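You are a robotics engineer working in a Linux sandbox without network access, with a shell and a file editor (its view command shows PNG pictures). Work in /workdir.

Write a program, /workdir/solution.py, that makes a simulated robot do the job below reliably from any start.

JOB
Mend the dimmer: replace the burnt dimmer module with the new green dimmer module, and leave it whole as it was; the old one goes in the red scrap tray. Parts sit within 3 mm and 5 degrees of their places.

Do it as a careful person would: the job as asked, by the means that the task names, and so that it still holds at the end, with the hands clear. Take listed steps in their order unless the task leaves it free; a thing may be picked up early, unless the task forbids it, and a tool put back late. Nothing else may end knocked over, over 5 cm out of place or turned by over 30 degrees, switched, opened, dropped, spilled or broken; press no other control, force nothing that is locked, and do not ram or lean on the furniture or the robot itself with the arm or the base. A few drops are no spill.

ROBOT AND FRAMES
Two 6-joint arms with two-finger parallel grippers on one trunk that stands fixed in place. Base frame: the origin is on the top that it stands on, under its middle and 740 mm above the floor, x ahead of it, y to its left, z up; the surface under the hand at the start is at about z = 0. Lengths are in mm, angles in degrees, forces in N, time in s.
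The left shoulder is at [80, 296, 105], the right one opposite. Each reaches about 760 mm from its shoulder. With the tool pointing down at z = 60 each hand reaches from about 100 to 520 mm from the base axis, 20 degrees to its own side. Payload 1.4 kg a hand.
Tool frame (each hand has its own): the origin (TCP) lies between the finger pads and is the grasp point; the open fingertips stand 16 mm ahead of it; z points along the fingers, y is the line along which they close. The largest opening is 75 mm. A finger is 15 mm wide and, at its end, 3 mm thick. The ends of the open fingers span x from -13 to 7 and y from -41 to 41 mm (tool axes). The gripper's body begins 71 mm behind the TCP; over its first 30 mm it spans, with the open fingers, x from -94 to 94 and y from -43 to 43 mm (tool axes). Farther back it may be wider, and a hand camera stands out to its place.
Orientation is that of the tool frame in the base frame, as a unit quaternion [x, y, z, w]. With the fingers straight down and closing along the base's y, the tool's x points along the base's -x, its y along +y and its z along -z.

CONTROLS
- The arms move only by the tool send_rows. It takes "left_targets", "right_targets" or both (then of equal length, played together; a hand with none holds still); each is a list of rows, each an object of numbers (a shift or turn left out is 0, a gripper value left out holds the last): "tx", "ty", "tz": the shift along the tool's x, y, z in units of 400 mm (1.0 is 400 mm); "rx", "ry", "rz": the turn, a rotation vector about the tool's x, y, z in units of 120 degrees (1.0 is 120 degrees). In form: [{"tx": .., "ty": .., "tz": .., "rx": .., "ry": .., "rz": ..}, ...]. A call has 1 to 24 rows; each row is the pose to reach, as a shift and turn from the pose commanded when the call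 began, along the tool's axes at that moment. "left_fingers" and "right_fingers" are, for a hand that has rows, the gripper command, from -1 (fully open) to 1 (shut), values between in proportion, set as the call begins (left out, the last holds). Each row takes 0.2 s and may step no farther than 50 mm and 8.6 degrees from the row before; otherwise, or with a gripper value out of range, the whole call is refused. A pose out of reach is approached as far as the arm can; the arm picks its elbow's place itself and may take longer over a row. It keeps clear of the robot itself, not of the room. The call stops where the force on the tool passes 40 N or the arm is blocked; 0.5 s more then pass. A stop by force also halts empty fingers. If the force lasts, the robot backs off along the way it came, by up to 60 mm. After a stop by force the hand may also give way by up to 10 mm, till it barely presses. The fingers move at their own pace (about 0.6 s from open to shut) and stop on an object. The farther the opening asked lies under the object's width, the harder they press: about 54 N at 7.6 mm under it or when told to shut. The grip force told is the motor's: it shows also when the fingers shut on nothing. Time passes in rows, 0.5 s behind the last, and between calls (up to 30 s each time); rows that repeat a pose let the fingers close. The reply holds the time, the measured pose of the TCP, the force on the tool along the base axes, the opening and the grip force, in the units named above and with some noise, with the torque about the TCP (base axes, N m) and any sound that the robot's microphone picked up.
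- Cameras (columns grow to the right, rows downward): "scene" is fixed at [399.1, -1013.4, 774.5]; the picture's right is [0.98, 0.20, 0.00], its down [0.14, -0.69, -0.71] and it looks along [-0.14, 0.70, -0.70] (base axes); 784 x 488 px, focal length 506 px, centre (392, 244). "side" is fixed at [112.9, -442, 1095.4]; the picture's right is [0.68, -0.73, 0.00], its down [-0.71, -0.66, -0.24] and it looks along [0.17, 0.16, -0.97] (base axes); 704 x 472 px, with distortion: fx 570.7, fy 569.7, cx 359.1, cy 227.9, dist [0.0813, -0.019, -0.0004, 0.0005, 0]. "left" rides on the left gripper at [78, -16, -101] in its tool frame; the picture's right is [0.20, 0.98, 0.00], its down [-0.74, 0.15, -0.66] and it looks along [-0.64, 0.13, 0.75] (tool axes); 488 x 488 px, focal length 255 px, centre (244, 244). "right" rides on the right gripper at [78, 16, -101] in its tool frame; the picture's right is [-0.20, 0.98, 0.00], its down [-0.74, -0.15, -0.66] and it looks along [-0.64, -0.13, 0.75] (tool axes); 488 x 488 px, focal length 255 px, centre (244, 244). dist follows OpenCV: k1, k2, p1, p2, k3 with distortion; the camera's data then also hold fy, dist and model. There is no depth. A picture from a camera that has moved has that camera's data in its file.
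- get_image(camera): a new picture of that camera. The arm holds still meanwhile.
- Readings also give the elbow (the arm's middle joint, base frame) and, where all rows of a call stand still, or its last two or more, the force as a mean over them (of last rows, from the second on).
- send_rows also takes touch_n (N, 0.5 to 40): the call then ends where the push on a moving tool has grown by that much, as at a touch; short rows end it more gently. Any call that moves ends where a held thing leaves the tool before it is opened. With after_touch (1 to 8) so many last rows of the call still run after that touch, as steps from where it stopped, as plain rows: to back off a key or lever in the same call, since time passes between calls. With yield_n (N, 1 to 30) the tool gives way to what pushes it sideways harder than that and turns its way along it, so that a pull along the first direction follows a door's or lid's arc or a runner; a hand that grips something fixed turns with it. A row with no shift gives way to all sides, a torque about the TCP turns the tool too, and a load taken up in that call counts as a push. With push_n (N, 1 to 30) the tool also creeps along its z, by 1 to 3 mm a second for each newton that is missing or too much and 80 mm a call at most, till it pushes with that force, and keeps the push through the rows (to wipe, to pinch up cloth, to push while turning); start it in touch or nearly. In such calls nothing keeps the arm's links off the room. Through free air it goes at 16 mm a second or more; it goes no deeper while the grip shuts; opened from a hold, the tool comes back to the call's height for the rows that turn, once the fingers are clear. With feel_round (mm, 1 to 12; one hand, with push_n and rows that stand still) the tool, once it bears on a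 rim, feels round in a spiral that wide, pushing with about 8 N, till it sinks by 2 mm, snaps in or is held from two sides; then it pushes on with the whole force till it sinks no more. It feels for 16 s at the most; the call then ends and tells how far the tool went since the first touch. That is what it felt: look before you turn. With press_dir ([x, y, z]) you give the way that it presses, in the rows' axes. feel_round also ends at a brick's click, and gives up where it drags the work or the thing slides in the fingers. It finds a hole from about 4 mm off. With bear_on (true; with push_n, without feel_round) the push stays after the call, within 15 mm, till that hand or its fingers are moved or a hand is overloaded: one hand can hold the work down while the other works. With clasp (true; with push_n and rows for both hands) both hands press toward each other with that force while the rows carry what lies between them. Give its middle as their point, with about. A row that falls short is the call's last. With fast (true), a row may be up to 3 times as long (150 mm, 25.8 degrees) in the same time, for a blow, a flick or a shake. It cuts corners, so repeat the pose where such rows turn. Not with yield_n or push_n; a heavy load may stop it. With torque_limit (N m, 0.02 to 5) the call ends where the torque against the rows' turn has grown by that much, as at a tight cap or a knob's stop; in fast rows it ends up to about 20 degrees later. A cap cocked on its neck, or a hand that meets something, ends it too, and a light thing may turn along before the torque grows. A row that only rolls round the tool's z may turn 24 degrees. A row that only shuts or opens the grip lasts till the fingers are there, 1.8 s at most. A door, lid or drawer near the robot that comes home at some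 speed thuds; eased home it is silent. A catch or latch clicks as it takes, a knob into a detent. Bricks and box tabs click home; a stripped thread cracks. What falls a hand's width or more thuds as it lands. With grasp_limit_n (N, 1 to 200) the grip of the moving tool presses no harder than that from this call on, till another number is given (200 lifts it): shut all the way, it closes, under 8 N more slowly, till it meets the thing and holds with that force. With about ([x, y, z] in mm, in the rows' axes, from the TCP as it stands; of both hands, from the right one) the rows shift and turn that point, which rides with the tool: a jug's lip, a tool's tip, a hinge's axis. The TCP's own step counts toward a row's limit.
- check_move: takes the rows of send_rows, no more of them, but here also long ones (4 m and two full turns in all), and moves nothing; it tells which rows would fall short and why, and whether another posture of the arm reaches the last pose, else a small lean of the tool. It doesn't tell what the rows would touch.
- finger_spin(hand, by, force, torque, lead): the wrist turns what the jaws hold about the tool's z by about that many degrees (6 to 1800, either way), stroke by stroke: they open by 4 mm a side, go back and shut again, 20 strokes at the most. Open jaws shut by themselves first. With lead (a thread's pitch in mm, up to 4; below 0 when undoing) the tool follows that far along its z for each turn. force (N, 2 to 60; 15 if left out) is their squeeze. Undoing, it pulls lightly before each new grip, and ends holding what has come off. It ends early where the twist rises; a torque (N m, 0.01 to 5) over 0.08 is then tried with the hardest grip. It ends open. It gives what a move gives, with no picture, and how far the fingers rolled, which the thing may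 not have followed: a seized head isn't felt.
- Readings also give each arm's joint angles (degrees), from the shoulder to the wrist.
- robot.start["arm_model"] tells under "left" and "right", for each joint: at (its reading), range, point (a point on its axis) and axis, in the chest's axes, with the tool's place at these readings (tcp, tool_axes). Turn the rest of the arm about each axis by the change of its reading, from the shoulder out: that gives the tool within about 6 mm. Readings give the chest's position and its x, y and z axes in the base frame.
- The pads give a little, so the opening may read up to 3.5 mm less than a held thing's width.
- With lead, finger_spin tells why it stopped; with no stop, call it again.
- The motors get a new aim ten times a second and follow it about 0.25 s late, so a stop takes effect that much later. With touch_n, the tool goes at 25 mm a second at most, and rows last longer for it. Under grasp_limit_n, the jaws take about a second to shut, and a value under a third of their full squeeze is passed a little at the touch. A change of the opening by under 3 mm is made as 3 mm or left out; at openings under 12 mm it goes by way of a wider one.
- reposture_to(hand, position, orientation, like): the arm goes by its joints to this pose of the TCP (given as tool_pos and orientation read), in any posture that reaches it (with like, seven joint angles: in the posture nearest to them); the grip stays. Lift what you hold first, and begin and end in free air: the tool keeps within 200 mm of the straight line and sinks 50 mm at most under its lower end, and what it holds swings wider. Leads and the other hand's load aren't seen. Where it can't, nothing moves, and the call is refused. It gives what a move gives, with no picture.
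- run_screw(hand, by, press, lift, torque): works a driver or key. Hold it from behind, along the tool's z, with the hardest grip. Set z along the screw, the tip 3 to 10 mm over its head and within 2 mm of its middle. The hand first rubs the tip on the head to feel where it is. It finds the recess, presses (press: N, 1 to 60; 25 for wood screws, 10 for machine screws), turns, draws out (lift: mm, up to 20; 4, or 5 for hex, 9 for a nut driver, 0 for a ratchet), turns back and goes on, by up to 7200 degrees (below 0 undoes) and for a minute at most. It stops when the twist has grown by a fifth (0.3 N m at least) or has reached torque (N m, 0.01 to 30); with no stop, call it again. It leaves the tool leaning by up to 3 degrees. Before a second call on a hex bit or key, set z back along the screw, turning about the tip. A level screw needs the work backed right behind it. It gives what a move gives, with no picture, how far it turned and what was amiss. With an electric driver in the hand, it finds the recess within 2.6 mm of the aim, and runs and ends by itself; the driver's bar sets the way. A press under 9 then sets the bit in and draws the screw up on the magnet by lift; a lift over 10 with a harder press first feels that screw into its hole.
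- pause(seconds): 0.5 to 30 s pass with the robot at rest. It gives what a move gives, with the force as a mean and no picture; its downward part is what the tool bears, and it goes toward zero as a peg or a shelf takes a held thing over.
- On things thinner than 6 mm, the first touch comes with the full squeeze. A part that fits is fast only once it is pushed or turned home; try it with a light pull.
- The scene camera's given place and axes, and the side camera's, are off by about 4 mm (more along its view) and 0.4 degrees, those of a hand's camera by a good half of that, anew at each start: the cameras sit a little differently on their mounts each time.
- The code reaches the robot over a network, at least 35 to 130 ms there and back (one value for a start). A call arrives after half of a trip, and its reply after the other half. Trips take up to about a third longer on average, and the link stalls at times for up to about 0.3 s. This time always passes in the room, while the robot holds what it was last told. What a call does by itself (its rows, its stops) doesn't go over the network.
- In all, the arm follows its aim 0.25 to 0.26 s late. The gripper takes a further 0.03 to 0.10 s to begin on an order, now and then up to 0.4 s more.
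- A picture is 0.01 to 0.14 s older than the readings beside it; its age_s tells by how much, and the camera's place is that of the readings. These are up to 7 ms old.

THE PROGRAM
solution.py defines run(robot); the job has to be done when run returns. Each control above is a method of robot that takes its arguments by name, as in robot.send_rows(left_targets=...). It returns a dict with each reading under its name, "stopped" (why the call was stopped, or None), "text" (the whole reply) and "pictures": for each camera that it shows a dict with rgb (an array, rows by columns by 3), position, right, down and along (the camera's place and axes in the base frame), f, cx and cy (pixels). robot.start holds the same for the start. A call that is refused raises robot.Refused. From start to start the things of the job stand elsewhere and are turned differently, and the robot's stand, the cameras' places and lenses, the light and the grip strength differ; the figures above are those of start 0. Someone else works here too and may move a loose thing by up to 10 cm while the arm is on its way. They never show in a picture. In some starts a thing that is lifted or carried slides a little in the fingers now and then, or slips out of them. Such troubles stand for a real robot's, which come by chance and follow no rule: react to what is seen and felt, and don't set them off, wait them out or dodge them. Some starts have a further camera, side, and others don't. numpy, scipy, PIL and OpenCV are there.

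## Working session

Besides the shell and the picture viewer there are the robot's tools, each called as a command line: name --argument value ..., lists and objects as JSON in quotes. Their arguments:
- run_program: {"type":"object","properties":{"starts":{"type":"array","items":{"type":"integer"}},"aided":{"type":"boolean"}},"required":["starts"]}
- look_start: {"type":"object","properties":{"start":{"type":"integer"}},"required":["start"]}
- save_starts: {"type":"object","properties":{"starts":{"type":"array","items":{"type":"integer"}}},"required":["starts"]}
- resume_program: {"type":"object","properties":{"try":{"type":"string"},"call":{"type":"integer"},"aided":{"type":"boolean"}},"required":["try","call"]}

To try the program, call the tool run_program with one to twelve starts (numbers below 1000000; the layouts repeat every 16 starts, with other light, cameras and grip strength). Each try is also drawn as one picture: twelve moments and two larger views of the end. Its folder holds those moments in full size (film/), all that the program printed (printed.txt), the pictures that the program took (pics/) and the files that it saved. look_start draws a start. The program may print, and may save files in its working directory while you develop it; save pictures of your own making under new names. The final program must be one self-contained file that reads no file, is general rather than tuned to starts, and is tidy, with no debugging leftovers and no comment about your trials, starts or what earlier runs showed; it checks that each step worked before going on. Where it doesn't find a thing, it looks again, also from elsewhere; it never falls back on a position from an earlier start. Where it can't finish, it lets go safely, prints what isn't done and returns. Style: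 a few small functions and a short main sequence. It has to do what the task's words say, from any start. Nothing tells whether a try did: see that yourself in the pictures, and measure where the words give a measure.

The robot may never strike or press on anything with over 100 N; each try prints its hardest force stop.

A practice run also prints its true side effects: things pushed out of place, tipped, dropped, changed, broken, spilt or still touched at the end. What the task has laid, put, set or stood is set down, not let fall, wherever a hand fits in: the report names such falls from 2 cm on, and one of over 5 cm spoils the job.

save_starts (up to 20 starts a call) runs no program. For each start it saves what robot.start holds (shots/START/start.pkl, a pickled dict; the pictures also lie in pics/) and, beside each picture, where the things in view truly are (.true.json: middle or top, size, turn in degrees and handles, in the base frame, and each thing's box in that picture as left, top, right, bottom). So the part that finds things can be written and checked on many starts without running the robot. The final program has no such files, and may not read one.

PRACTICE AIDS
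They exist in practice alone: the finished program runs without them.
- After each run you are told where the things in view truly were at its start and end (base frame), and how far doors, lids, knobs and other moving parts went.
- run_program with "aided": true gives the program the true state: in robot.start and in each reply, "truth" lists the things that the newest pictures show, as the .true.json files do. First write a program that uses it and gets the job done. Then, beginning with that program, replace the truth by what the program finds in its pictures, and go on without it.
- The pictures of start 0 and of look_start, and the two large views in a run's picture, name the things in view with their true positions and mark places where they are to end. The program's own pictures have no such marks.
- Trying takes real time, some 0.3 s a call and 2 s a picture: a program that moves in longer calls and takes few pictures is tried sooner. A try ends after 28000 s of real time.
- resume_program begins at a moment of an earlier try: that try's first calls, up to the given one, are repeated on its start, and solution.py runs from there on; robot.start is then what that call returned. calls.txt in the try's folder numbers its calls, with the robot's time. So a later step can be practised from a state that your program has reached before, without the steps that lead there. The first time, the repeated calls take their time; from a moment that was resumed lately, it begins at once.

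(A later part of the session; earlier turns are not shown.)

```bash
cd /workdir; ls; ls src dev old; cat mk.sh; wc -l src/*; cp -r src old/src_063 2>/dev/null; echo done
```

```text
dev
mk.sh
old
pics
res.sh
runs
shots
solution.py
src
start0
v
dev:
arms.py
arms2.py
arms3.py
ba.py
body.py
body2.py
body3.py
drop.py
dry.py
e1.py
e10.py
e11.py
e12.py
e13.py
e14.py
e15.py
e16.py
e17.py
e2.py
e20.py
e21.py
e22.py
e23.py
e24.py
e25.py
e3.py
e4.py
e5.py
e6.py
e7.py
e8.py
e9.py
expl.py
fit0.py
frames.py
judge.py
kin0.py
leaf.py
lib.py
log.py
map.py
mont.py
pk.py
pv.py
pv2.py
show.sh
spots.py
st.py
sub.py
t1.py
t10.py
t11.py
t12.py
t13.py
t14.py
t15.py
t16.py
t17.py
t18.py
t19.py
t2.py
t20.py
t3.py
t4.py
t5.py
t6.py
t7.py
t8.py
t9.py
wall.py
x2.py
xlib.py

old:
d_room.py
src_033
src_043
src_048
src_050
src_052
src_055
src_v1

src:
a_geom.py
b_arm.py
c_edges.py
e_parts.py
f_see.py
g_bench.py
h_job.py
#!/bin/bash
cd /workdir; cat src/a_geom.py src/c_edges.py src/e_parts.py src/f_see.py src/b_arm.py src/g_bench.py src/h_job.py dev/log.py "$@" > solution.py; python -c "exec(open('/workdir/solution.py').read())"
   67 src/a_geom.py
  218 src/b_arm.py
   71 src/c_edges.py
   41 src/e_parts.py
  167 src/f_see.py
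  319 src/g_bench.py
  478 src/h_job.py
 1361 total
done
```

```bash
cd /workdir; cat src/a_geom.py src/c_edges.py src/e_parts.py
```

```text
"""Mend the dimmer: knob and cover off, burnt module to the tray, new module in, cover and knob on."""
import re
from contextlib import suppress
from itertools import islice, product

import cv2
import numpy as np
from numpy.linalg import inv, norm
from scipy.spatial.transform import Rotation


class Trouble(Exception):
    """A step did not work."""


class Lost(Trouble):
    def __init__(self, thing, far=True):
        super().__init__(f"the {thing.name} {'is not to be seen' if far else 'does not lie as expected'}")
        self.thing, self.far = thing, far


# ---------------------------------------------------------------- poses (4 x 4, mm and degrees)

def pose(R, p):
    R, p = np.asarray(R, float), np.asarray(p, float)
    T = np.zeros(np.broadcast_shapes(R.shape[:-2], p.shape[:-1]) + (4, 4))
    T[..., :3, :3], T[..., :3, 3], T[..., 3, 3] = R, p, 1
    return T


def turn(axis, angle):
    angle, (i, j) = np.radians(angle), {'x': (1, 2), 'y': (2, 0), 'z': (0, 1)}[axis]
    T = np.tile(np.eye(4), np.shape(angle) + (1, 1))
    T[..., i, i], T[..., i, j], T[..., j, i], T[..., j, j] = np.cos(angle), -np.sin(angle), np.sin(angle), np.cos(angle)
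    return T


def shift(x=0, y=0, z=0):
    return pose(np.eye(3), np.stack(np.broadcast_arrays(x, y, z), -1))


def flat(x, y, yaw, z=0):
    return shift(x, y, z) @ turn('z', yaw)


def apply(T, points):
    return points @ np.swapaxes(T[..., :3, :3], -1, -2) + T[..., None, :3, 3]


def twist(v):
    return pose(Rotation.from_rotvec(v[..., 3:], degrees=True).as_matrix(), v[..., :3])


def untwist(T):
    return np.r_[T[:3, 3], Rotation.from_matrix(T[:3, :3]).as_rotvec(degrees=True)]


def heading(T):
    return np.degrees(np.arctan2(T[..., 1, 0], T[..., 0, 0]))


def level(T):
    return flat(T[0, 3], T[1, 3], heading(T))


DOWN, HALF = turn('y', 180), turn('z', 180)
PROBES = np.r_[np.zeros((1, 6)), np.eye(6) * 1e-3]


# ---------------------------------------------------------------- shapes: edges to be seen and convex solids

BOTH = (-1, 1)
BENCH, PALE, TAN, RED, GREEN, DARK, OTHER = range(1, 8)
LIGHTER, COOLER, WARMER, WHITER = np.array([[.5, .35, .15], [0, .2, .8], [1, 0, -.8], [1, 0, 0]])
YELLOWER, GREENER, BLUER, REDDER = np.array([[.7, .3, -1], [-.3, 1, -.7], [-.3, -.6, .9], [1, -.5, -.5]])


def line(a, b, out, tint):
    """Edge points as rows: place, way along, way out, the tint that is stronger inside, and a face (see outline)."""
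    a, b = np.array(a, float), np.array(b, float)
    count = max(2, int(norm(b - a) / 2 + .37))
    places = a + ((np.arange(count) + .5) / count)[:, None] * (b - a)
    return np.c_[places, np.tile(np.r_[(b - a) / norm(b - a), out, tint, 0, 0, 0], (count, 1))]


def rect(a, b, z, tint, x=0, y=0, corner=1.5):
    long = [line((x + corner - a, y + s * b, z), (x + a - corner, y + s * b, z), (0, s, 0), tint) for s in BOTH]
    short = [line((x + s * a, y + corner - b, z), (x + s * a, y + b - corner, z), (s, 0, 0), tint) for s in BOTH]
    return np.vstack(long + short)


def ring(r, z, tint, x=0, y=0):
    angle = np.linspace(0, 2 * np.pi, max(10, int(3 * r + .37)), endpoint=False)
    out = np.c_[np.cos(angle), np.sin(angle), 0 * angle]
    return np.c_[out * r + (x, y, z), np.cross((0, 0, 1), out), out, np.tile(np.r_[tint, 0, 0, 0], (len(out), 1))]


def outline(edges, face=(0, 0, 1)):
    """Edges that show only where their own side, or else the face with this normal, is turned away."""
    return np.c_[edges[:, :12], np.tile(face, (len(edges), 1))]


def block(a, b, low, high, x=0, y=0):
    """A solid as rows: a face's normal and its distance from the origin."""
    return np.c_[np.r_[np.eye(3), -np.eye(3)], [a + x, b + y, high, a - x, b - y, -low]]


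def drum(r, low, high):
    angle = np.arange(16) * np.pi / 8
    sides = np.c_[np.cos(angle), np.sin(angle), 0 * angle, 0 * angle + .98 * r]
    return np.r_[sides, [[0, 0, 1, high], [0, 0, -1, -low]]]


class Shape:
    """The origin lies under its middle; size is half length, half width and height; marks are inner edges."""

    def __init__(self, size, colour, solids, rim, marks=(), hull=None):
        self.size, self.colour, self.solids = np.array(size, float), colour, solids
        self.rim, self.marks = np.vstack(rim), np.vstack([np.zeros((0, 15)), *marks])
        self.hull = block(*size[:2], 0, size[2]) if hull is None else hull
        self.corners = np.array([(x, y, z) for x in BOTH for y in BOTH for z in (0, 1)]) * self.size

    def under(self, top, z):
        """This shape with another one seated on it at height z."""
        lifted = [solid + np.c_[0 * solid[:, :3], z * solid[:, 2]] for solid in top.solids]
        rim, marks = top.rim + z * np.eye(15)[2], top.marks + z * np.eye(15)[2]
        edges = ([self.rim, rim], [self.marks, marks]) if top.colour == self.colour else ([self.rim], [self.marks, rim, marks])
        return Shape(np.maximum(self.size, top.size + (0, 0, z)), self.colour, self.solids + lifted, *edges)

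    def entry(self, eye, points):
        """How far on the way from the eye to each point the shape is met (1 at the point, inf if never)."""
        met = np.full(len(points), np.inf)
        for solid in self.solids:
            rate = (points - eye) @ solid[:, :3].T + 1e-9
            share = (solid[:, 3] - .3 - solid[:, :3] @ eye) / rate
            near, far = np.where(rate < 0, share, 0).max(1), np.where(rate > 0, share, np.inf).min(1)
            met = np.minimum(met, np.where(near < far, near, np.inf))
        return met


FLOOR, EAR, RIM, KNOB_SEAT, SHAFT = 4, 8, 12, 34, 43
PLATE = Shape((73, 29.5, EAR), PALE, [block(73, 29.5, 0, 7.5)],
              [outline(rect(73, 29.5, 7.5, LIGHTER, corner=8)), rect(73, 29.5, .3, WARMER, corner=8)],
              [ring(2.1, 7.8, -LIGHTER, 63 * s) for s in BOTH])
BASE = Shape((73, 29.5, RIM), PALE, PLATE.solids + [block(49.8, 26.8, EAR, 11.5)], [PLATE.rim],
             [PLATE.marks, rect(29.3, 19.3, RIM, -LIGHTER), *(ring(3.8, RIM, -LIGHTER, 39 * s) for s in BOTH)])
BOARD = [block(29, 19, 0, 18.1), drum(7.45, 18, 23.6), drum(2.9, 23, 38.5),
         *(block(4.25, 12.85, 18, 23.8, 22 * s) for s in BOTH), *(block(7.8, 2.85, 18, 22, 0, 13.9 * s) for s in BOTH)]
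POT = [outline(ring(7.45, 23.6, WHITER)), outline(ring(2.7, 38.7, WHITER))]
FITTINGS = [edges for s in BOTH for edges in (
    outline(rect(4.25, 12.85, 23.8, BLUER, 22 * s, 0, 1)), rect(4.25, 12.85, 18.1, BLUER, 22 * s, 0, 1),
    rect(7.8, 2.85, 18.1, -GREENER, 0, 13.9 * s, 1), *(ring(2.6, 24.2, WHITER, 22 * s, 7 * t) for t in BOTH))]
STEM = [outline(line(R @ (3, 0, 25), R @ (3, 0, 38), R @ (.92, .38, 0), WHITER), R @ (.92, -.38, 0))
        for R in turn('z', range(0, 360, 45))[:, :3, :3]]
BODY = Shape((29, 19, 18), DARK, BOARD, [outline(rect(29, 19, 9 + 9 * s, -COOLER), (0, 0, s)) for s in BOTH]
             + [outline(line((29 * s, 19 * t, 1), (29 * s, 19 * t, 17), (s, 0, 0), -COOLER), (0, t, 0))
                for s, t in product(BOTH, BOTH)], POT + STEM)
OLD = Shape((29, 19, 39), DARK, BOARD, [outline(rect(29.1, 19.05, 18.1, -COOLER)), rect(29, 19, 1.6, -COOLER)], POT)
NEW = Shape((29, 19, 39), GREEN, BOARD, [outline(rect(29.1, 19.05, 18.1, GREENER)), rect(29.1, 19.05, 17, GREENER)],
            POT + FITTINGS + [rect(29, 19, 1.6, -COOLER)])
LID = Shape((52.5, 29.5, 25), PALE, [block(52.5, 29.5, 0, 23.9)], [outline(rect(52.5, 29.5, 23.9, LIGHTER))],
            [ring(4.2, 25, -LIGHTER), *(line((x * s, -13, 25), (x * s, 13, 25), (out * s, 0, 0), -LIGHTER)
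                                        for s in BOTH for x, out in ((29.2, -1), (44.6, 1)))])
COVER = Shape(LID.size, PALE, LID.solids, [LID.rim, outline(rect(52.5, 29.5, 0, WARMER), (0, 0, -1))], [LID.marks])
KNOB = Shape((16, 16, 18), TAN, [drum(15.5, 0, 15)],
             [outline(ring(15.7, 16, YELLOWER)), outline(ring(15.7, 0, YELLOWER), (0, 0, -1))], [ring(3.2, 0, -LIGHTER)])
COVERED = PLATE.under(LID, EAR)
WHOLE = COVERED.under(KNOB, KNOB_SEAT)
TRAY = Shape((65, 50, 30), RED, [block(65, 50, 0, 29)],
             [outline(rect(65, 50, 29, REDDER, corner=8)), rect(65, 50, 1, REDDER, corner=8)])
LEAFLET = Shape((210, 97, 265), PALE, [],
                [line((-210, y, z), (210, y, z), (0, .454 * s, .891 * s), LIGHTER) for y, z, s in ((-97, 0, -1), (37, 265, 1))]
                + [line((210 * s, -97, 0), (210 * s, y, z), (s, 0, 0), LIGHTER) for s in BOTH for y, z in ((37, 265), (97, 0))],
                hull=np.r_[block(210, 97, 0, 265), [[0, -.891, .454, 86], [0, .975, .221, 105]]])
FINGER = np.array([(7, 0, 16), (7, 2, 16), (8, 26, -60), (-70, 0, -60)], float)
FINGERS = Shape((0, 0, 0), DARK, [],
                [line(np.multiply(a, (1, s, 1)), np.multiply(b, (1, s, 1)), (0, out * s, 0), -COOLER) for s in BOTH
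                 for a, b, out in (((-7.4, 36.45, 8), (-37.55, 38.25, -25), -1), ((7.55, 39.15, 13), (7.45, 42.2, -3), 1),
                                   ((7.7, 42.3, -10), (7.6, 54.85, -40), 1))])
```

```bash
cd /workdir; cat src/f_see.py src/b_arm.py
```

```text
# ---------------------------------------------------------------- finding shapes in pictures

# The worth of an edge by what lies inside (rows) and outside it: not shown, bench, something else, the shape's colour.
PAIRS = np.array([[0, 0, 0, 0], [-.3, -.3, -.3, -.3], [0, .3, 0, -.1], [.2, 1, .5, .1]])


class Picture:
    """A picture with its camera's pose, each pixel's colour class, and a mask of what it shows clearly."""

    def __init__(self, data):
        self.data = data
        axes = Rotation.from_matrix(np.c_[data['right'], data['down'], data['along']])
        self.pose = pose(axes.as_matrix(), data['position'])
        self.smooth = cv2.GaussianBlur(data['rgb'].astype('f4'), (0, 0), .6)
        self.clear = np.zeros(self.smooth.shape[:2], 'u1')
        self.clear[4:-4, 4:-4] = 1
        r, g, b = np.log(self.smooth + 4).transpose(2, 0, 1)
        warm, green, light = r - b, g - (r + b) / 2, (r + g + b) / 3
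        blue = (abs(warm + .42) < .25) & (abs(green - .05) < .08)
        light -= np.median(light[blue]) if blue.mean() > .05 else 4.4
        self.colour = np.select(
            [(green > .19) & (abs(warm + .3) < .55), (warm > .4) & (green < -.15), light < -.65, blue,
             (abs(warm - .65) < .3) & (green > .04), (abs(warm - .05) < .25) & (light > .3)],
            [GREEN, RED, DARK, BENCH, TAN, PALE], OTHER).astype('u1')

    def project(self, T, points):
        """The pixels of points that are carried by pose T."""
        points = apply(inv(self.pose) @ T, points)
        xy = points[..., :2] / points[..., 2:].clip(1)
        if 'dist' in self.data:
            r2 = (xy ** 2).sum(-1, keepdims=True).clip(0, 1.5)
            xy = xy * (1 + self.data['dist'][0] * r2 + self.data['dist'][1] * r2 ** 2)
        return xy * (self.data['f'], self.data.get('fy', self.data['f'])) + (self.data['cx'] - .5, self.data['cy'] - .5)

    def pixels(self, T, points):
        at = (self.project(T, points) + .5).clip(0, np.array(self.clear.shape[::-1]) - 1).astype(int)
        return at[..., 1], at[..., 0]

    def classes(self, T, points):
        """The colour class at each point; 0 where the picture doesn't show it."""
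        return (self.colour * self.clear)[self.pixels(T, points)]

    def hide(self, T, points):
        """Leave out the outline of these points."""
        hull = cv2.convexHull(np.int32(self.project(T, points).clip(-2000, 2000)))
        cv2.fillPoly(self.clear, [hull], 0)
        cv2.polylines(self.clear, [hull], True, 0, 5)

    def hide_balls(self, centres, radii):
        depths = apply(inv(self.pose), centres)[:, 2]
        for at, depth, r in zip(self.project(np.eye(4), centres), depths, radii):
            if depth > r and abs(at).max() < 1200:
                cv2.circle(self.clear, np.int32(at).tolist(), int(self.data['f'] * (r + 6) / depth), 0, -1)


def likeness(picture, shape, poses, edges, margin):
    """How well these edges part the shape's colour from the bench, at each pose."""
    kind = np.full(8, 2)
    kind[shape.colour], kind[BENCH], kind[0] = 3, 1, 0
    inside, outside = (kind[picture.classes(poses, edges[:, :3] + s * margin * edges[:, 6:9])] for s in BOTH)
    score = PAIRS[inside, outside].mean(-1)
    if shape is LEAFLET:    # it faces the robot
        score *= (poses[..., :3, 1] * poses[..., :3, 3]).sum(-1) > 0
    if shape.colour != PALE:
        score -= (picture.classes(poses, edges[:12, :3] + 2 * shape.size[1] * edges[:12, 6:9]) == shape.colour).mean(-1)
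    return score


def search(pictures, shape, middle, span, height=0):
    """Where, within span of the middle, the shape lies on the bench by its colour, and how well it matches."""
    rng, step = np.random.default_rng(0), .4 * shape.size[1]
    count = min(int(12 * span[0] * span[1] * shape.size[0] / step ** 3), 150000)
    tries = rng.uniform(-1, 1, (count, 4)) * (*span, 180, 0) + (*middle[:2], 0, 0)
    for scale, kept in ((1, 200), (.7, 100), (.5, 50), (.35, 25), (.25, 12), (.18, 8), (.12, 5), (.12, 1)):
        edges, margin = rng.permutation(shape.rim)[:int(30 / scale)], max(scale * step, 3)
        scores = np.hstack([norm([likeness(picture, shape, flat(*some.T), edges, margin).clip(0) for picture in pictures], axis=0)
                            for some in np.array_split(tries, len(tries) // 4000 + 1)])
        best = tries[np.argsort(-scores)[:kept]]
        near = best.repeat(15, 0) + rng.normal(size=(15 * len(best), 4)) * (.6 * step, .6 * step, 12, height) * scale
        tries = np.vstack([best + (0, 0, yaw, 0) for yaw in (0, 90, 180)] + [near])
    return flat(*best[0]), scores.max()


def find_edges(picture, edges, T, reach):
    """For each edge point: the nearest such edge in the picture, its normal there, and a weight."""
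    at, along, out = (picture.project(T, edges[:, :3] + d) for d in (0, .1 * edges[:, 3:6], .1 * edges[:, 6:9]))
    normal = (along - at)[:, ::-1] * (-1, 1)
    normal *= (np.where((normal * (out - at)).sum(1) < 0, -1, 1) / norm(normal, axis=1))[:, None]
    steps = np.arange(-reach - 1, reach + 1.1, .5)
    grid = (at[:, None] + steps[:, None] * normal[:, None]).astype('f4')
    across = cv2.remap(picture.smooth, grid, None, cv2.INTER_CUBIC, borderMode=cv2.BORDER_REPLICATE)
    tint = (across * edges[:, None, 9:12]).sum(2)
    drop, steps = tint[:, :-4] - tint[:, 4:], steps[3:-3]
    a, b, c = drop[:, :-2], drop[:, 1:-1], drop[:, 2:]
    peaks = (b >= a) * (b > c) * b.clip(0)
    best = np.arange(len(at)), (peaks * np.exp(-.5 * (steps / reach) ** 2)).argmax(1)
    offset = steps[best[1]] + .25 * (a - c)[best] / np.minimum((a - 2 * b + c)[best], -1e-6)
    weight = (peaks[best] / 20).clip(0, 1) * (peaks[best] > 5)
    return at + normal * offset.clip(-reach, reach)[:, None], normal, weight


def edges_in_view(picture, shape, T):
    edges, eye = np.r_[shape.rim, shape.marks], (inv(T) @ picture.pose)[:3, 3]
    facing = np.all([((eye - edges[:, :3]) * normal).sum(1) > 0 for normal in (edges[:, 6:9], edges[:, 12:])], 0)
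    return edges[(picture.classes(T, edges[:, :3]) > 0) & ~facing & (shape.entry(eye, edges[:, :3]) > 1)]


def fit(picture, shape, guess, reaches=(8, 6, 4, 3, 2, 2), doubt=(10, 10, 10, 3, 3, 3)):
    """The shape's pose near the guess by its edges, and the share of them that the picture bears out."""
    T, prior = guess, np.diag(1 / np.array(doubt, float) ** 2)
    probes = twist(PROBES)
    for reach in reaches:
        seen = edges_in_view(picture, shape, T)
        if len(seen) < 15:
            return guess, 0
        found, normal, weight = find_edges(picture, seen, T, reach)
        for narrow in (3, 6, 9, 12):
            miss = ((picture.project(T @ probes, seen[:, :3]) - found) * normal).sum(-1)
            slope, miss = (miss[1:] - miss[0]) / 1e-3, miss[0]
            trust = weight / (1 + (miss / max(.4, reach / narrow)) ** 2) ** 2
            pull = slope @ (trust * miss) + prior @ untwist(inv(guess) @ T)
            T = T @ twist(-np.linalg.solve((slope * trust) @ slope.T + prior, pull))
    return T, np.sum((weight > 0) & (abs(miss) < 1)) / max(len(seen), min(40, len(shape.rim) / 3))


def best_fit(picture, shape, guess, **options):
    """The best of the fits from the guess and from round about it."""
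    best = guess, 0
    for nudge in [(0, 0, 0)] + [4 * k * s * axis for k in (1, 2) for axis in np.eye(3) for s in BOTH]:
        best = max(best, fit(picture, shape, guess @ shift(*nudge), **options), key=lambda result: result[1])
        if best[1] > .88:
            break
    return best


def mistaken(picture, shape, T):
    """Whether the green module is taken for the burnt one, or the knob's bored side for its top."""
    if shape is KNOB and (inv(T) @ picture.pose)[2, 3] > 40:
        return np.mean(picture.classes(T, ring(1.5, 17, WHITER)[:, :3]) == DARK) > .3
    return shape is OLD and np.mean(picture.classes(T, NEW.marks[:, :3]) == GREEN) > .05


def contrast(picture, shape, poses, edges, margin):
    """How clearly the picture shows the shape's outline, at each pose."""
    view = (inv(poses) @ picture.pose)[:, None, :3, 3] - edges[:, :3]
    outer = ((view * edges[:, 6:9]).sum(-1) > 0) != ((view * edges[:, 12:]).sum(-1) > 0)
    inside, outside = (picture.pixels(poses, edges[:, :3] + s * margin * (edges[:, 6:9] + edges[:, 12:])) for s in BOTH)
    drop = ((picture.smooth[inside] - picture.smooth[outside]) * edges[:, 9:12]).sum(-1) / 25
    alien = np.isin(picture.colour[inside], list({PALE, TAN, RED} - {shape.colour}))
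    return (drop.clip(-1, 1) * picture.clear[outside] * picture.clear[inside] * ~alien * outer).sum(1) / outer.sum(1).clip(1)


def any_way_up(pictures, shape, place):
    """The pose of a shape that lies any way up near this place, and the share of its edges that are borne out."""
    rng, foot = np.random.default_rng(0), shift(z=-shape.size[2] / 2)
    tries = pose(Rotation.random(40000, rng).as_matrix(), rng.uniform((-90, -90, 8), (90, 90, 35), (40000, 3)) + (*place[:2], 0))
    for scale, kept in ((1, 400), (.8, 200), (.6, 100), (.5, 60), (.4, 40), (.3, 30), (.2, 20), (.15, 10), (.15, 1)):
        edges = rng.permutation(shape.rim)[:int(40 / scale)]
        scores = np.mean([contrast(picture, shape, tries @ foot, edges, 5 * scale) for picture in pictures], 0)
        best = tries[np.argsort(-scores)[:kept]]
        tries = np.r_[best, best.repeat(25, 0) @ twist(rng.normal(size=(25 * kept, 6)) * (4, 4, 4, 14, 14, 14) * scale)]
    fits = [[best_fit(picture, shape, best[0] @ turn('x', flip) @ foot) for picture in pictures] for flip in (0, 180)]
    fits = max(fits, key=lambda results: sum(share + .04 * T[2, 2] - mistaken(picture, shape, T)
                                             for (T, share), picture in zip(results, pictures)))
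    return max(fits, key=lambda result: result[1])[0], np.median([share for _, share in fits])


# ---------------------------------------------------------------- the arms

UPPER, FORE, WRIST, BEND = 264, 252.25, 74, 13.76
REACH = np.array([44, 0, 166.3])
LIMITS = np.array([[-150, 150], [-88, 118], [15, 175], [-88, 88], [-88, 88], [-118, 118]])
STIFFNESS = np.array([80, 80, 80, 10, 10, 10.])    # N m a radian
STICTION = np.array([.22, .75, .7, .65, .72, .45])    # degrees by which a turning joint trails its aim
LAG = 148    # mm; much farther behind its aim, the arm counts as blocked
BIAS_DOUBT, SIGHT_DOUBT = np.diag([1.5, 1.5, 0, 3, 2, 2.5]) ** 2, np.diag([9, 9, 6, 1.2, 1.2, 4]) ** 2
TIP = shift(z=16)


def links(side, q):
    """Shoulder, elbow, wrist joint and wrist centre, and the tool's pose, at joint angles q."""
    swing, lift, bend, pitch, sway, roll = np.moveaxis(np.asarray(q, float), -1, 0)
    slopes = np.radians([lift, lift + bend - BEND, lift + bend + pitch])
    out = np.r_[[0 * swing], (np.sin(slopes).T * [UPPER, FORE, WRIST]).T].cumsum(0) + 20
    up = np.r_[[0 * swing], (np.cos(slopes).T * [UPPER, FORE, WRIST]).T].cumsum(0) + 105
    joints = np.stack([60 + out * np.cos(np.radians(swing)), 300 * side + out * np.sin(np.radians(swing)), up], -1)
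    R = (turn('z', swing) @ turn('y', lift + bend + pitch) @ turn('x', -sway) @ turn('z', roll))[..., :3, :3]
    return joints, pose(R, joints[3] + R @ REACH)


def fk(side, q):
    return links(side, q)[1]


def ik(side, T):
    """Joint angles for tool poses; out of reach, the elbow reads as straight."""
    x, y, z = np.moveaxis(T[..., :3, 3] - T[..., :3, :3] @ REACH - (60, 300 * side, 105), -1, 0)
    swing = np.degrees(np.arctan2(y, x))
    R = turn('z', -swing) @ T
    pitch = np.arctan2(R[..., 0, 2], R[..., 2, 2]) % (2 * np.pi)
    out, up = np.hypot(x, y) - 20 - WRIST * np.sin(pitch), z - WRIST * np.cos(pitch)
    bend = np.arccos(np.clip((out ** 2 + up ** 2 - UPPER ** 2 - FORE ** 2) / (2 * UPPER * FORE), -1, 1))
    lift = np.arctan2(out, up) - np.arctan2(FORE * np.sin(bend), UPPER + FORE * np.cos(bend))
    sway, roll = np.arcsin(R[..., 1, 2].clip(-1, 1)), np.arctan2(R[..., 1, 0], R[..., 1, 1])
    return np.stack([swing, *np.degrees([lift, bend, pitch - lift - bend, sway, roll])], -1) + [0, 0, BEND, -BEND, 0, 0]


def slack(q):
    """Degrees left to the nearest joint limit."""
    return np.minimum(q - LIMITS[:, 0], LIMITS[:, 1] - q).min(-1)


def hand_balls(side, opening):
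    """The gripper and its camera as balls (x, y, z, radius) in the tool's frame, the fingers first."""
    finger = [(-3, 1, 11, 6), (-8, 2, -5, 11), (-8, 5, -25, 13), (-28, 5, -25, 13),
              (-8, 10, -50, 17), (-38, 10, -50, 17), (-70, 10, -55, 17)]
    half = [(x, y + opening / 2, z, r) for x, y, z, r in finger]
    half += [(x, max(28, opening / 2 + 14), -78, 20) for x in (-12, -44, -76)]
    return np.array([(x, y * s, z, r) for x, y, z, r in half for s in (-1, 1)] + [(-44, 0, z, 34) for z in (-90, -125, -160)]
                    + [(84, -16 * side, -106, 20), (50, -11 * side, -112, 10), (20, -7 * side, -118, 10)])


class Arm:
    """q holds the joint angles as they are read; the true ones are taken to be greater by bias."""

    def __init__(self, robot, name):
        self.robot, self.name, self.side = robot, name, 1 if name == 'left' else -1
        self.load, self.held, self.heard, self.skew, self.other = None, np.eye(4), '', np.eye(4), None
        self.bias, self.doubt = np.zeros(6), BIAS_DOUBT
        self.read(robot.start)
        picture = Picture(robot.start['pictures'][name])
        self.told = self.mount = inv(self.pose) @ picture.pose
        self.calibrated = .5
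        self.own(picture)
        self.anchor()

    @property
    def pose(self):
        return self.fk(self.q)

    def fk(self, q):
        return fk(self.side, q + self.bias)

    def ik(self, T):
        return ik(self.side, T) - self.bias

    def halted(self):
        """After a stop, the commanded pose is only roughly the one that is read."""
        self.aim, self.goal, self.drag, self.adrift = fk(self.side, self.q), self.q, np.zeros(6), True

    def anchor(self):
        """Make the pose that the tool has the commanded one."""
        self.halted()
        with suppress(self.robot.Refused):
            self.read(self.robot.reposture_to(hand=self.name, position=self.aim[:3, 3].tolist(), like=self.joints,
                                              orientation=Rotation.from_matrix(self.aim[:3, :3]).as_quat().tolist()))
        self.adrift = False

    def read(self, reply):
        tool = pose(Rotation.from_quat(reply[self.name + '_orientation']).as_matrix(), reply[self.name + '_tool_pos'])
        self.q, self.width = ik(self.side, tool), reply[self.name + '_gripper_width']
        self.force, self.joints = np.array(reply[self.name + '_force']), list(reply[self.name + '_joint angles'])
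        self.heard += ''.join(line for line in reply['text'].split('\n') if line.startswith('heard'))

    def balls(self, q, opening):
        """Centres and radii of balls that fill the hand, its load and the limbs, at joint angles q."""
        (shoulder, elbow, wrist, centre), tool = links(self.side, q + self.bias)
        hand = hand_balls(self.side, opening)
        if self.load:
            points = apply(self.held, np.r_[self.load.shape.corners[::2], self.load.shape.rim[::20, :3]])
            hand = np.r_[hand, np.c_[points, np.zeros(len(points))]]
        limbs = [shoulder + (elbow - shoulder) * t for t in np.linspace(.55, 1, 4)]
        limbs += [elbow + (wrist - elbow) * t for t in np.linspace(.2, 1, 5)]
        limbs += [centre - 72 * (turn('z', q[..., 0]) @ turn('y', q[..., 1:4].sum(-1)))[..., :3, 0]]
        centres = np.concatenate([apply(tool, hand[:, :3]), np.stack(limbs, -2)], -2)
        return apply(self.skew, centres), np.r_[hand[:, 3], [42] * 9, 35]

    def send(self, rows, **options):
        """Command these joint angles, one set a row; a stray row that falls short is passed over."""
        meant, passes = (self.goal, self.drag), 2
        while rows:
            way = fk(self.side, rows[:24])
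            steps = [untwist(T) / np.repeat([400, 120], 3) for T in inv(self.aim) @ way]
            targets = [dict(zip(('tx', 'ty', 'tz', 'rx', 'ry', 'rz'), step.tolist())) for step in steps]
            reply = self.robot.send_rows(**{self.name + '_targets': targets}, **options)
            self.read(reply)
            self.other.read(reply)
            self.aim, short = way[-1], re.search(r'out of reach.*?row (\d+)', reply['text'])
            if reply['stopped']:
                self.halted()
                log('  stop', self.other.force, self.other.goal - self.other.q)
                if self.other.force[2] < 15:
                    self.other.halted()
                raise Trouble(f"the {self.name} arm was stopped: {reply['stopped']}")
            rows = rows[int(short[1]) if short else 24:]
            if short:
                self.anchor()
                if not (rows and passes):
                    raise Trouble(f'the {self.name} arm fell short')
                rows, passes = [(self.q + rows[0]) / 2] * bool(abs(self.q - rows[0]).max() > 3) + rows, passes - 1
        self.goal, self.drag = meant

    def run(self, way, pace=32):
        """Go through these joint angles at pace mm a row, leading each joint by its friction."""
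        if slack(np.array(way)).min() < -15:
            raise Trouble(f'the {self.name} arm cannot reach there')
        rows = []
        for q in np.clip(way, *LIMITS.T):
            T = fk(self.side, np.linspace(self.goal, q, 9))
            steps = np.abs([untwist(U) for U in inv(T[:-1]) @ T[1:]])
            count = 8 * max(norm(steps[:, :3], axis=1).max() / pace, norm(steps[:, 3:], axis=1).max() / min(pace / 2, 5.5))
            for goal in np.linspace(self.goal, q, int(count) + 2)[1:]:
                drag = (self.drag + 10 * (goal - self.goal)).clip(-STICTION, STICTION)
                rows += [self.goal + drag] * bool(pace > 8 and abs(drag - self.drag).sum() > 1) + [goal + drag]
                self.goal, self.drag = goal, drag
        self.send(rows + rows[-1:] * 2)

    def glide(self, *poses, pace=8):
        """Move by straight lines from where the tool is through these poses."""
        way = []
        for start, end in zip((self.pose, *poses), poses):
            v = untwist(inv(start) @ end)
            way += [start @ twist(v * t) for t in np.linspace(0, 1, int(norm(v) / 15) + 2)[1:]]
        self.run(self.ik(np.array(way)) + self.goal - self.q, pace)

    def settle(self, T):
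        """Come down to T with each joint turning the same way every time, which repeats closely."""
        high, near, low = self.ik(shift(z=(18, 6, 0)) @ T)
        back = np.where(low > near - .005, 1, -1) * (1, 2, 2, 2, 2, 2)
        start = self.ik(shift(z=max(0, T[2, 3] + 12 - self.pose[2, 3])) @ self.pose)
        self.run([start, high - back, near, low], 5)

    def pressing(self, q, force, point):
        """The joints' aims that press this point of the tool straight down, and how far the tool lags behind them."""
        z = (self.fk(q[..., None, :] + PROBES) @ point)[..., 2, 3]
        aims = q - force * (z[..., 1:] - z[..., :1]) * np.degrees(1) ** 2 / STIFFNESS
        return aims, norm(self.fk(aims) - self.fk(q), axis=(-1, -2))

    def press(self, force):
        """Press straight down with the load, or else with the fingertips."""
        aims, lag = self.pressing(self.q, force, self.held if self.load else TIP)
        self.run([self.q + (aims - self.q) * LAG / max(lag, LAG)], 6)

    def relax(self):
        if self.force[2] > 12:
            self.press(6)
        self.press(0)

    def grip(self, opening):
        if opening == 0 or abs(opening - self.width) > 3:
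            self.send([self.goal + self.drag] * 5, **{self.name + '_fingers': float(1 - 2 * opening / 75)})

    def own(self, picture):
        """Give a hand picture its camera's true place, found from the open fingers, and leave the fingers out."""
        if self.width > 73 and self.calibrated < .9:
            picture.pose = self.pose @ self.told
            tool, share = fit(picture, FINGERS, self.pose, (14, 10, 6, 4, 3, 2), (3, 3, 3, .2, .2, .2))
            if share > self.calibrated:
                self.mount, self.calibrated = inv(tool) @ picture.pose, share
        picture.pose = self.pose @ self.mount
        picture.clear[335:] = 0
        for s in BOTH:
            picture.hide(self.pose, (FINGER + (0, self.width / 2, 0)) * (1, s, 1))
        self.picture = picture

    def look(self):
        picture = Picture(self.robot.get_image(camera=self.name)['pictures'][self.name])
        self.q = ik(self.side, picture.pose @ inv(self.told))
        self.own(picture)
        return picture

    def learn(self, seen, known):
        """Correct the bias by a thing seen at one pose and known to be at another; returns the sighting corrected."""
        local = inv(self.pose) @ seen
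        miss = np.array([untwist(T) for T in inv(known) @ self.fk(self.q + PROBES) @ local])
        slope, miss = (miss[1:] - miss[0]) / 1e-3, miss[0]
        trust = inv(slope.T @ self.doubt @ slope + SIGHT_DOUBT)
        if miss @ trust @ miss < 13:
            gain = self.doubt @ slope @ trust
            self.bias, self.doubt = self.bias - gain @ miss, self.doubt - gain @ slope.T @ self.doubt + BIAS_DOUBT / 25
            self.picture.pose = self.pose @ self.mount
        log('  learn', self.name, miss @ trust @ miss, miss, self.bias)
        return self.pose @ local
```

```bash
cd /workdir; cat src/g_bench.py
```

```text
# ---------------------------------------------------------------- the bench: what lies where, and keeping clear of it

POSTS = np.array([(25 - .35 * z, 0, z, 24) for z in range(90, 600, 25)] + [(15, 0, z, 40) for z in (15, 55)]
                 + [(-145, 40 * s, 665, 65) for s in BOTH] + [(60, 300 * s, z, 48) for s in BOTH for z in (60, 105)]
                 + [(60, y * s, 30, 36) for s in BOTH for y in (220, 300, 380)])
CELL, CORNER = 10, np.array([-300, -900])
CELLS = np.dstack([*np.mgrid[:120, :180] * CELL + CORNER[:, None, None], np.zeros((120, 180))])
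HOVER = shift(z=60)
SLIDES = [shift(x, 0, z) @ turn('y', swung) for swung, x, z in sorted(
    product((0, -9, 9), range(-8, 9, 4), range(-4, 17, 4)), key=norm)]
VIEWS = ((0, 0, 0), (0, 65, 0), (0, -65, 0), (90, 0, 0), (0, 60, 45), (0, -60, 45), (90, 0, 45), (-80, 0, 0))


class Thing:
    """grip is the height of the tool's origin in a grasp; seat and fitted tell how a part sits on the dimmer."""

    def __init__(self, name, shape, grip=0, seat=0, fitted=None):
        self.name, self.shape, self.grip, self.seat, self.fitted = name, shape, grip, seat, fitted
        self.pose = None


def tucked(swing, lift):
    return np.array([swing, lift, 95, 70, 0, 0.])


def gap(one, other):
    (a, ra), (b, rb) = one, other
    square = (a ** 2).sum(-1)[..., :, None] + (b ** 2).sum(-1)[..., None, :] - 2 * a @ np.swapaxes(b, -1, -2)
    return (np.sqrt(square.clip(0)) - ra[:, None] - rb).min((-1, -2))


def outside(thing, points):
    """How far the points lie outside the thing's hull."""
    return (apply(inv(thing.pose), points) @ thing.shape.hull[:, :3].T - thing.shape.hull[:, 3]).max(-1)


def cell(grid, points):
    at = ((points[..., :2] - CORNER) / CELL + .5).clip(0, np.array(grid.shape) - 1).astype(int)
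    return grid[at[..., 0], at[..., 1]]


class Bench:
    def __init__(self, robot):
        self.robot, self.arms = robot, [Arm(robot, 'left'), Arm(robot, 'right')]
        self.arms[0].other, self.arms[1].other = self.arms[::-1]
        self.leaflet = Thing('leaflet', LEAFLET)
        self.things, self.holder, self.rng = [], None, np.random.default_rng(0)
        self.bare, self.shown = np.zeros((2, *CELLS.shape[:2]), bool)
        self.heights = self.wall = None
        self.free_air = np.vstack([arm.balls(arm.q, arm.width)[0] for arm in self.arms])

    def note(self, picture, arm=None):
        """Leave the robot out of a picture and note where it shows bare bench."""
        picture.hide_balls(POSTS[:, :3], POSTS[:, 3])
        for each in self.arms:
            if each is not arm:
                picture.hide_balls(*each.balls(each.q, each.width))
        near = norm(CELLS - picture.pose[:3, 3], axis=-1) < (330 if arm else 2000)
        classes = picture.classes(np.eye(4), CELLS) * near
        self.bare, self.shown = self.bare | (classes == BENCH), self.shown | (classes > 0)
        return picture

    def chart(self):
        """Reckon with clutter wherever no bare bench was seen, and with a wall behind the leaflet where the bench ends."""
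        known = np.any([self.bare] + [outside(thing, CELLS) < 50 for thing in self.things], 0)
        self.heights = 60 * cv2.dilate(np.uint8(~known), np.ones((5, 5), 'u1'))
        ways = (self.leaflet.pose @ turn('z', np.arange(-20, 21, 2)))[:, :3, 1]
        bench = CELLS[cv2.erode(np.uint8(self.bare), np.ones((5, 5), 'u1'), borderValue=0) > 0]
        least = (np.r_[self.free_air, apply(self.leaflet.pose, LEAFLET.corners)] @ ways.T).max(0)
        depths = np.sort(np.r_[[least], np.maximum(bench @ ways.T, least)], 0)
        ends = np.where(np.diff(depths, axis=0, append=np.inf) > 25, depths, np.inf)
        self.wall = ways, ends.min(0) + 20

    def look(self, arm):
        """A hand picture, with the load left out."""
        picture = self.note(arm.look(), arm)
        self.chart()
        if arm.load:
            self.follow(arm, picture)
            shape = arm.load.shape
            picture.hide(arm.pose @ arm.held, np.r_[shape.rim, shape.marks][:, :3] * (1.04, 1.04, 1))
        return picture

    def follow(self, arm, picture):
        """Find anew how the load lies in the fingers, between which it may have slid."""
        shape, best = arm.load.shape, (0, arm.held)
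        if arm.width < 2 * shape.size[1] - 6:
            raise Trouble(f'the {arm.load.name} has left the fingers')
        for count, slide in enumerate(SLIDES):
            found, share = fit(picture, shape, arm.pose @ slide @ arm.held, (6, 4, 3, 2, 2))
            if share > best[0] and abs((inv(arm.pose) @ found)[1, 3]) < 2.5:
                best = share, inv(arm.pose) @ found
            if best[0] > (.88 if count < 8 else .65):
                break
        log('  held', arm.load.name, best[0], best[1][:3, 3], untwist(inv(arm.held) @ best[1]), **(dict(picture=(picture, shape, arm.pose @ best[1])) if best[0] < .65 else {}))
        if best[0] > (.88 if shape is OLD else .6):
            arm.held = best[1]
        elif shape is not OLD:
            raise Trouble(f'the {arm.load.name} is not clearly seen in the fingers')

    def survey(self, wanted):
        """Find these things roughly, from the first pictures and from more with the arms drawn back."""
        fixed = [name for name in ('scene', 'side') if name in self.robot.start['pictures']]
        pictures = [self.note(Picture(self.robot.start['pictures'][name])) for name in fixed]
        pictures += [self.note(arm.picture, arm) for arm in self.arms]
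        leaflet = self.leaflet
        leaflet.pose, _ = search(pictures, LEAFLET, (350, 0), (420, 750))
        self.things = [leaflet]
        self.chart()
        for arm in self.arms:
            self.rest(arm)
        pictures += [self.note(Picture(self.robot.get_image(camera=name)['pictures'][name])) for name in fixed]
        self.things, doubtful = [], []
        for thing in [leaflet] + wanted:
            thing.pose, score = search(pictures, thing.shape, (350, 0), (420, 750))
            log('survey', thing.name, score, untwist(thing.pose))
            self.things.append(thing)
            doubtful += [thing] * bool(score < .3 and thing is not leaflet)
            for picture in pictures:
                picture.hide(thing.pose, LEAFLET.rim[::9, :3] if thing is leaflet else thing.shape.corners)
        self.chart()
        self.explore()
        for thing in doubtful:
            self.sweep(thing)

    def clearance(self, arm, q, beside=(), opening=75):
        """The least gap round the arm at each q; the fingers may come close to the things beside them."""
        centres, radii = balls = arm.balls(q, opening)
        other = arm.other
        gaps = [gap(balls, (POSTS[:, :3], POSTS[:, 3])) - 20]
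        if other is self.holder or not beside:
            gaps.append(gap(balls, other.balls(other.q, other.width)) - (0 if other is self.holder else 15))
        apart = [outside(thing, centres) - radii - 20 * (thing.shape is LEAFLET) for thing in self.things if thing not in beside]
        floor = centres[..., 2] - radii - (0 if beside else cell(self.heights, centres))
        if beside:
            floor = floor[..., np.r_[8:26, -10:0]] + 10
        wall = (self.wall[1] - centres @ self.wall[0].T).min(-1) - radii
        return np.min(gaps + [each.min(-1) for each in apart + [floor, wall]], 0)

    def room(self, arm, tools, beside):
        """How well the arm can work at these tool poses and above them: up to 40, below 0 if it can't."""
        q = arm.ik(np.array([tools, HOVER @ tools]))
        room = np.minimum(3 * slack(q).min(0) - 6, 40)
        able = room > 0
        if able.any():
            room[able] = np.minimum(room[able], self.clearance(arm, q[:, able], beside).min(0))
        return room

    def travel(self, arm, goal):
        """Go to a tool pose or to joint angles by a short way that keeps clear."""
        if arm.adrift:
            arm.anchor()
        start, goal = arm.q, arm.ik(goal) if goal.shape == (4, 4) else goal
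        routes = np.array([np.linspace(start, goal, 4), [start, tucked(start[0], -35), tucked(goal[0], -35), goal]])
        for spread in (20, 20, 12, 12, 6, 0):
            q = np.linspace(routes[:, :-1], routes[:, 1:], 14, axis=2)
            gaps = self.clearance(arm, q, opening=arm.width)
            need = max(gaps[0, (0, -1), (0, -1)].min(), -30)
            lengths = norm(np.diff(routes, axis=1) * (1, 1, 1, .4, .4, .2), axis=-1)
            heights = (arm.fk(q)[..., 2, 3] - 100).clip(0) * bool(arm.load)
            best = (lengths * (1 + ((25 - gaps).clip(0) ** 2 / 25 + heights / 25).mean(-1))).sum(1).argmin()
            route, least = routes[best], gaps[best].min()
            if not spread or least > min(25, need - 2) and (best == 0 or len(routes) > 2):
                break
            noise = self.rng.normal(size=(60, 4, 6)) * self.rng.uniform(.3, 1.5, (60, 1, 1)) * (.6, 1, 1, .5, .3, .3) * spread
            noise[..., 3] -= (noise[..., 1] + noise[..., 2]) / 2
            routes = np.r_[route[None], (routes[:2].repeat(30, 0) if len(routes) == 2 else route) + noise * np.c_[[0, 1, 1, 0]]]
            routes[:, 1:3] = routes[:, 1:3].clip(*(LIMITS + (2, -2)).T)
        log('  travel', arm.name, 'spread', spread, 'least', least, 'ends', need, 'high', heights[best].max())
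        if least < min(0, need - 15):
            raise Trouble(f'no clear way for the {arm.name} arm')
        arm.run(route[1:], 24 if arm.load else 32)

    def back_off(self, arm):
        """Step into the most room while the arm is close to something."""
        ways = turn('z', np.arange(0, 360, 20)[:, None]) @ turn('y', (0, -35, -70))
        for _ in range(4):
            steps = np.r_[[arm.q], arm.ik(shift(*30 * ways[..., :3, 0].reshape(-1, 3).T) @ arm.pose)]
            gaps = np.minimum(self.clearance(arm, steps, opening=arm.width), 10 * slack(steps))
            if gaps[0] > min(15, gaps.max() - 3):
                return
            arm.run([steps[gaps.argmax()]], 12)

    def rest(self, arm):
        q = np.array([tucked(swing * arm.side, lift) for swing in range(-30, 91, 10) for lift in (-20, -45)])
        q = q[(self.clearance(arm, q).clip(max=45) - .2 * abs(q[:, 0] - 60 * arm.side) + .2 * q[:, 1]).argmax()]
        if abs(q - arm.q).max() > 5:
            self.back_off(arm)
            self.travel(arm, q)

    def use(self, arm):
        """Make way for this arm."""
        if arm.other is not self.holder:
            self.rest(arm.other)

    def around(self, thing):
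        """The thing, and what it lies on or in."""
        return [each for each in self.things if each is thing or outside(each, level(thing.pose)[None, :3, 3]) < 10]

    def single_out(self, picture, thing):
        """The picture without what could be taken for this thing."""
        for each in self.things:
            alike = each.shape.colour == thing.shape.colour or each.shape.solids is thing.shape.solids
            if alike and each not in self.around(thing) + [self.leaflet]:
                picture.hide(each.pose, each.shape.corners)
        return picture

    def spot(self, picture, thing, span=150):
        """Update the thing's pose from a hand picture, if it shows the thing within span of its last place."""
        reaches = 12, 8, 6, 4, 3, 2, 2
        found, share = fit(picture, thing.shape, thing.pose)
        if share < .88:
            found, share = best_fit(picture, thing.shape, thing.pose, reaches=reaches)
        if share < .88:
            guess, score = search([self.single_out(picture, thing)], thing.shape, thing.pose[:3, 3], (span, span), 12)
            swivel = heading(inv(guess) @ thing.pose)
            for angle in (swivel, 180 * round(swivel / 180)) * bool(score > .12):
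                elsewhere = best_fit(picture, thing.shape, guess @ turn('z', angle), reaches=reaches)
                if elsewhere[1] > share + .1 * (share > .75):
                    found, share = elsewhere
        log('  spot', thing.name, share, untwist(found), picture=(picture, thing.shape, found))
        if share > .75 and found[2, 2] > .92 and -20 < found[2, 3] < 55 and not mistaken(picture, thing.shape, found):
            thing.pose = found
            return True

    def views(self, arm, thing, tool, offsets):
        """Hand pictures of a thing, one at a time, from these offsets to a tool pose over it."""
        tool = level(thing.pose) @ tool
        for x, y, z in offsets:
            q = arm.ik(level(tool) @ shift(-x, y, z) @ inv(level(tool)) @ tool)
            if slack(q) > 0 and (x == y == 0 or self.clearance(arm, q) > 5):
                self.travel(arm, q)
                yield self.look(arm)

    def locate(self, arm, thing, tool, offsets=VIEWS):
        """See a thing with the hand camera, from this tool pose over it or else from near by."""
        last = level(thing.pose)
        for picture in self.views(arm, thing, tool, offsets):
            if self.spot(picture, thing):
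                if thing.shape is not KNOB:
                    thing.pose = arm.learn(thing.pose, last)
                return self.unmoved(thing, last, 40)
        raise Lost(thing)

    def unmoved(self, thing, last, limit):
        if norm((thing.pose - last)[:2, 3]) > limit or abs(heading(inv(last) @ thing.pose)) > limit / 2:
            raise Trouble(f'the {thing.name} has moved')

    def offset(self, arm, thing):
        """The pose of the load, or else of the tool, relative to a thing whose slope is known, from a new picture."""
        picture, last = self.look(arm), thing.pose
        found, share = best_fit(picture, thing.shape, last, doubt=(10, 10, 10, .03, .03, 3))
        log('  offset', share, untwist(inv(found) @ arm.pose @ arm.held), arm.force, picture=(picture, thing.shape, found))
        if share > .8:
            thing.pose = found
        elif not self.spot(picture, thing):
            raise Lost(thing, far=False)
        self.unmoved(thing, last, 18)
        return inv(thing.pose) @ arm.pose @ arm.held

    def line_up(self, arm, thing, goal, tolerance):
        """Bring the load, or else the tool, to this pose relative to a thing."""
        aim = thing.pose @ goal
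        if norm((aim - arm.pose @ arm.held)[:2, 3]) > 12:
            self.travel(arm, shift(z=max(15, (arm.pose @ arm.held - aim)[2, 3])) @ aim @ inv(arm.held))
        for gain in (1, .6, .5, .4, .4, .4):
            arm.settle(aim @ inv(arm.held))
            miss = untwist(inv(self.offset(arm, thing)) @ goal)
            log('    miss', miss)
            if norm(miss[:2]) < tolerance and abs(miss[2]) < tolerance + 2 and abs(miss[5]) < tolerance + .4:
                return
            aim = aim @ twist(miss * gain)

    def overlooks(self, near):
        """Arms and postures from which a hand camera overlooks the bench, the nearest to this pose first."""
        views = [(arm, np.array([swing * arm.side, lift, bend, 178 - lift - bend, 0, 0]))
                 for arm in self.arms if arm is not self.holder
                 for swing in range(-60, 121, 30) for lift, bend in ((-10, 118), (25, 76))]
        return sorted(views, key=lambda view: norm((view[0].fk(view[1]) - near)[:2, 3]))

    def explore(self):
        """Look at what no picture has shown of the bench in front of the trunk."""
        for arm, q in self.overlooks(shift(280))[:6]:
            under = norm(CELLS - level(arm.fk(q))[:3, 3], axis=-1) < 120
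            if self.shown[under].mean() < .8 and self.clearance(arm, q) > 10:
                log('explore', arm.name, q, self.shown[under].mean())
                self.use(arm)
                self.travel(arm, q)
                self.look(arm)

    def sweep(self, thing):
        """Look for a thing with both hand cameras, all over their reach."""
        last = thing.pose
        for arm, q in self.overlooks(last):
            if self.clearance(arm, q, [thing]) > 10:
                self.use(arm)
                self.travel(arm, q)
                thing.pose = flat(*arm.pose[:2, 3], heading(last))
                if self.spot(self.look(arm), thing, 220):
                    return
                thing.pose = last
        raise Trouble(f'the {thing.name} is nowhere to be seen')

    def without(self, thing):
        """The bench that is bare once the thing is gone from it."""
        within = cv2.morphologyEx(np.uint8(self.bare), cv2.MORPH_CLOSE, np.ones((15, 15), 'u1'), borderValue=0) > 0
        return self.bare | within & (outside(thing, CELLS) < 50) & (thing in self.things)

    def free_places(self, thing):
        """Poses on bare bench for the thing, and the space that it would have round it."""
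        posts = gap((CELLS[..., None, :], np.zeros(1)), (POSTS[:, :3], POSTS[:, 3])) - 20
        others = np.min([posts] + [outside(each, CELLS) for each in self.things if each is not thing], 0)
        space = np.minimum(cv2.distanceTransform(np.uint8(self.without(thing)), cv2.DIST_L2, 3) * CELL + 15, others)
        x, y = CELLS[::3, ::3][space[::3, ::3] > 15 + thing.shape.size[1]].T[:2]
        near = (np.hypot(x - 60, abs(y) - 300) < 520) & (x > 50)
        places = flat(x[near, None], y[near, None], np.arange(0, 360, 30)).reshape(-1, 4, 4)
        return places, cell(space, apply(places, np.r_[thing.shape.corners, thing.shape.rim[::9, :3]])).min(-1)
```

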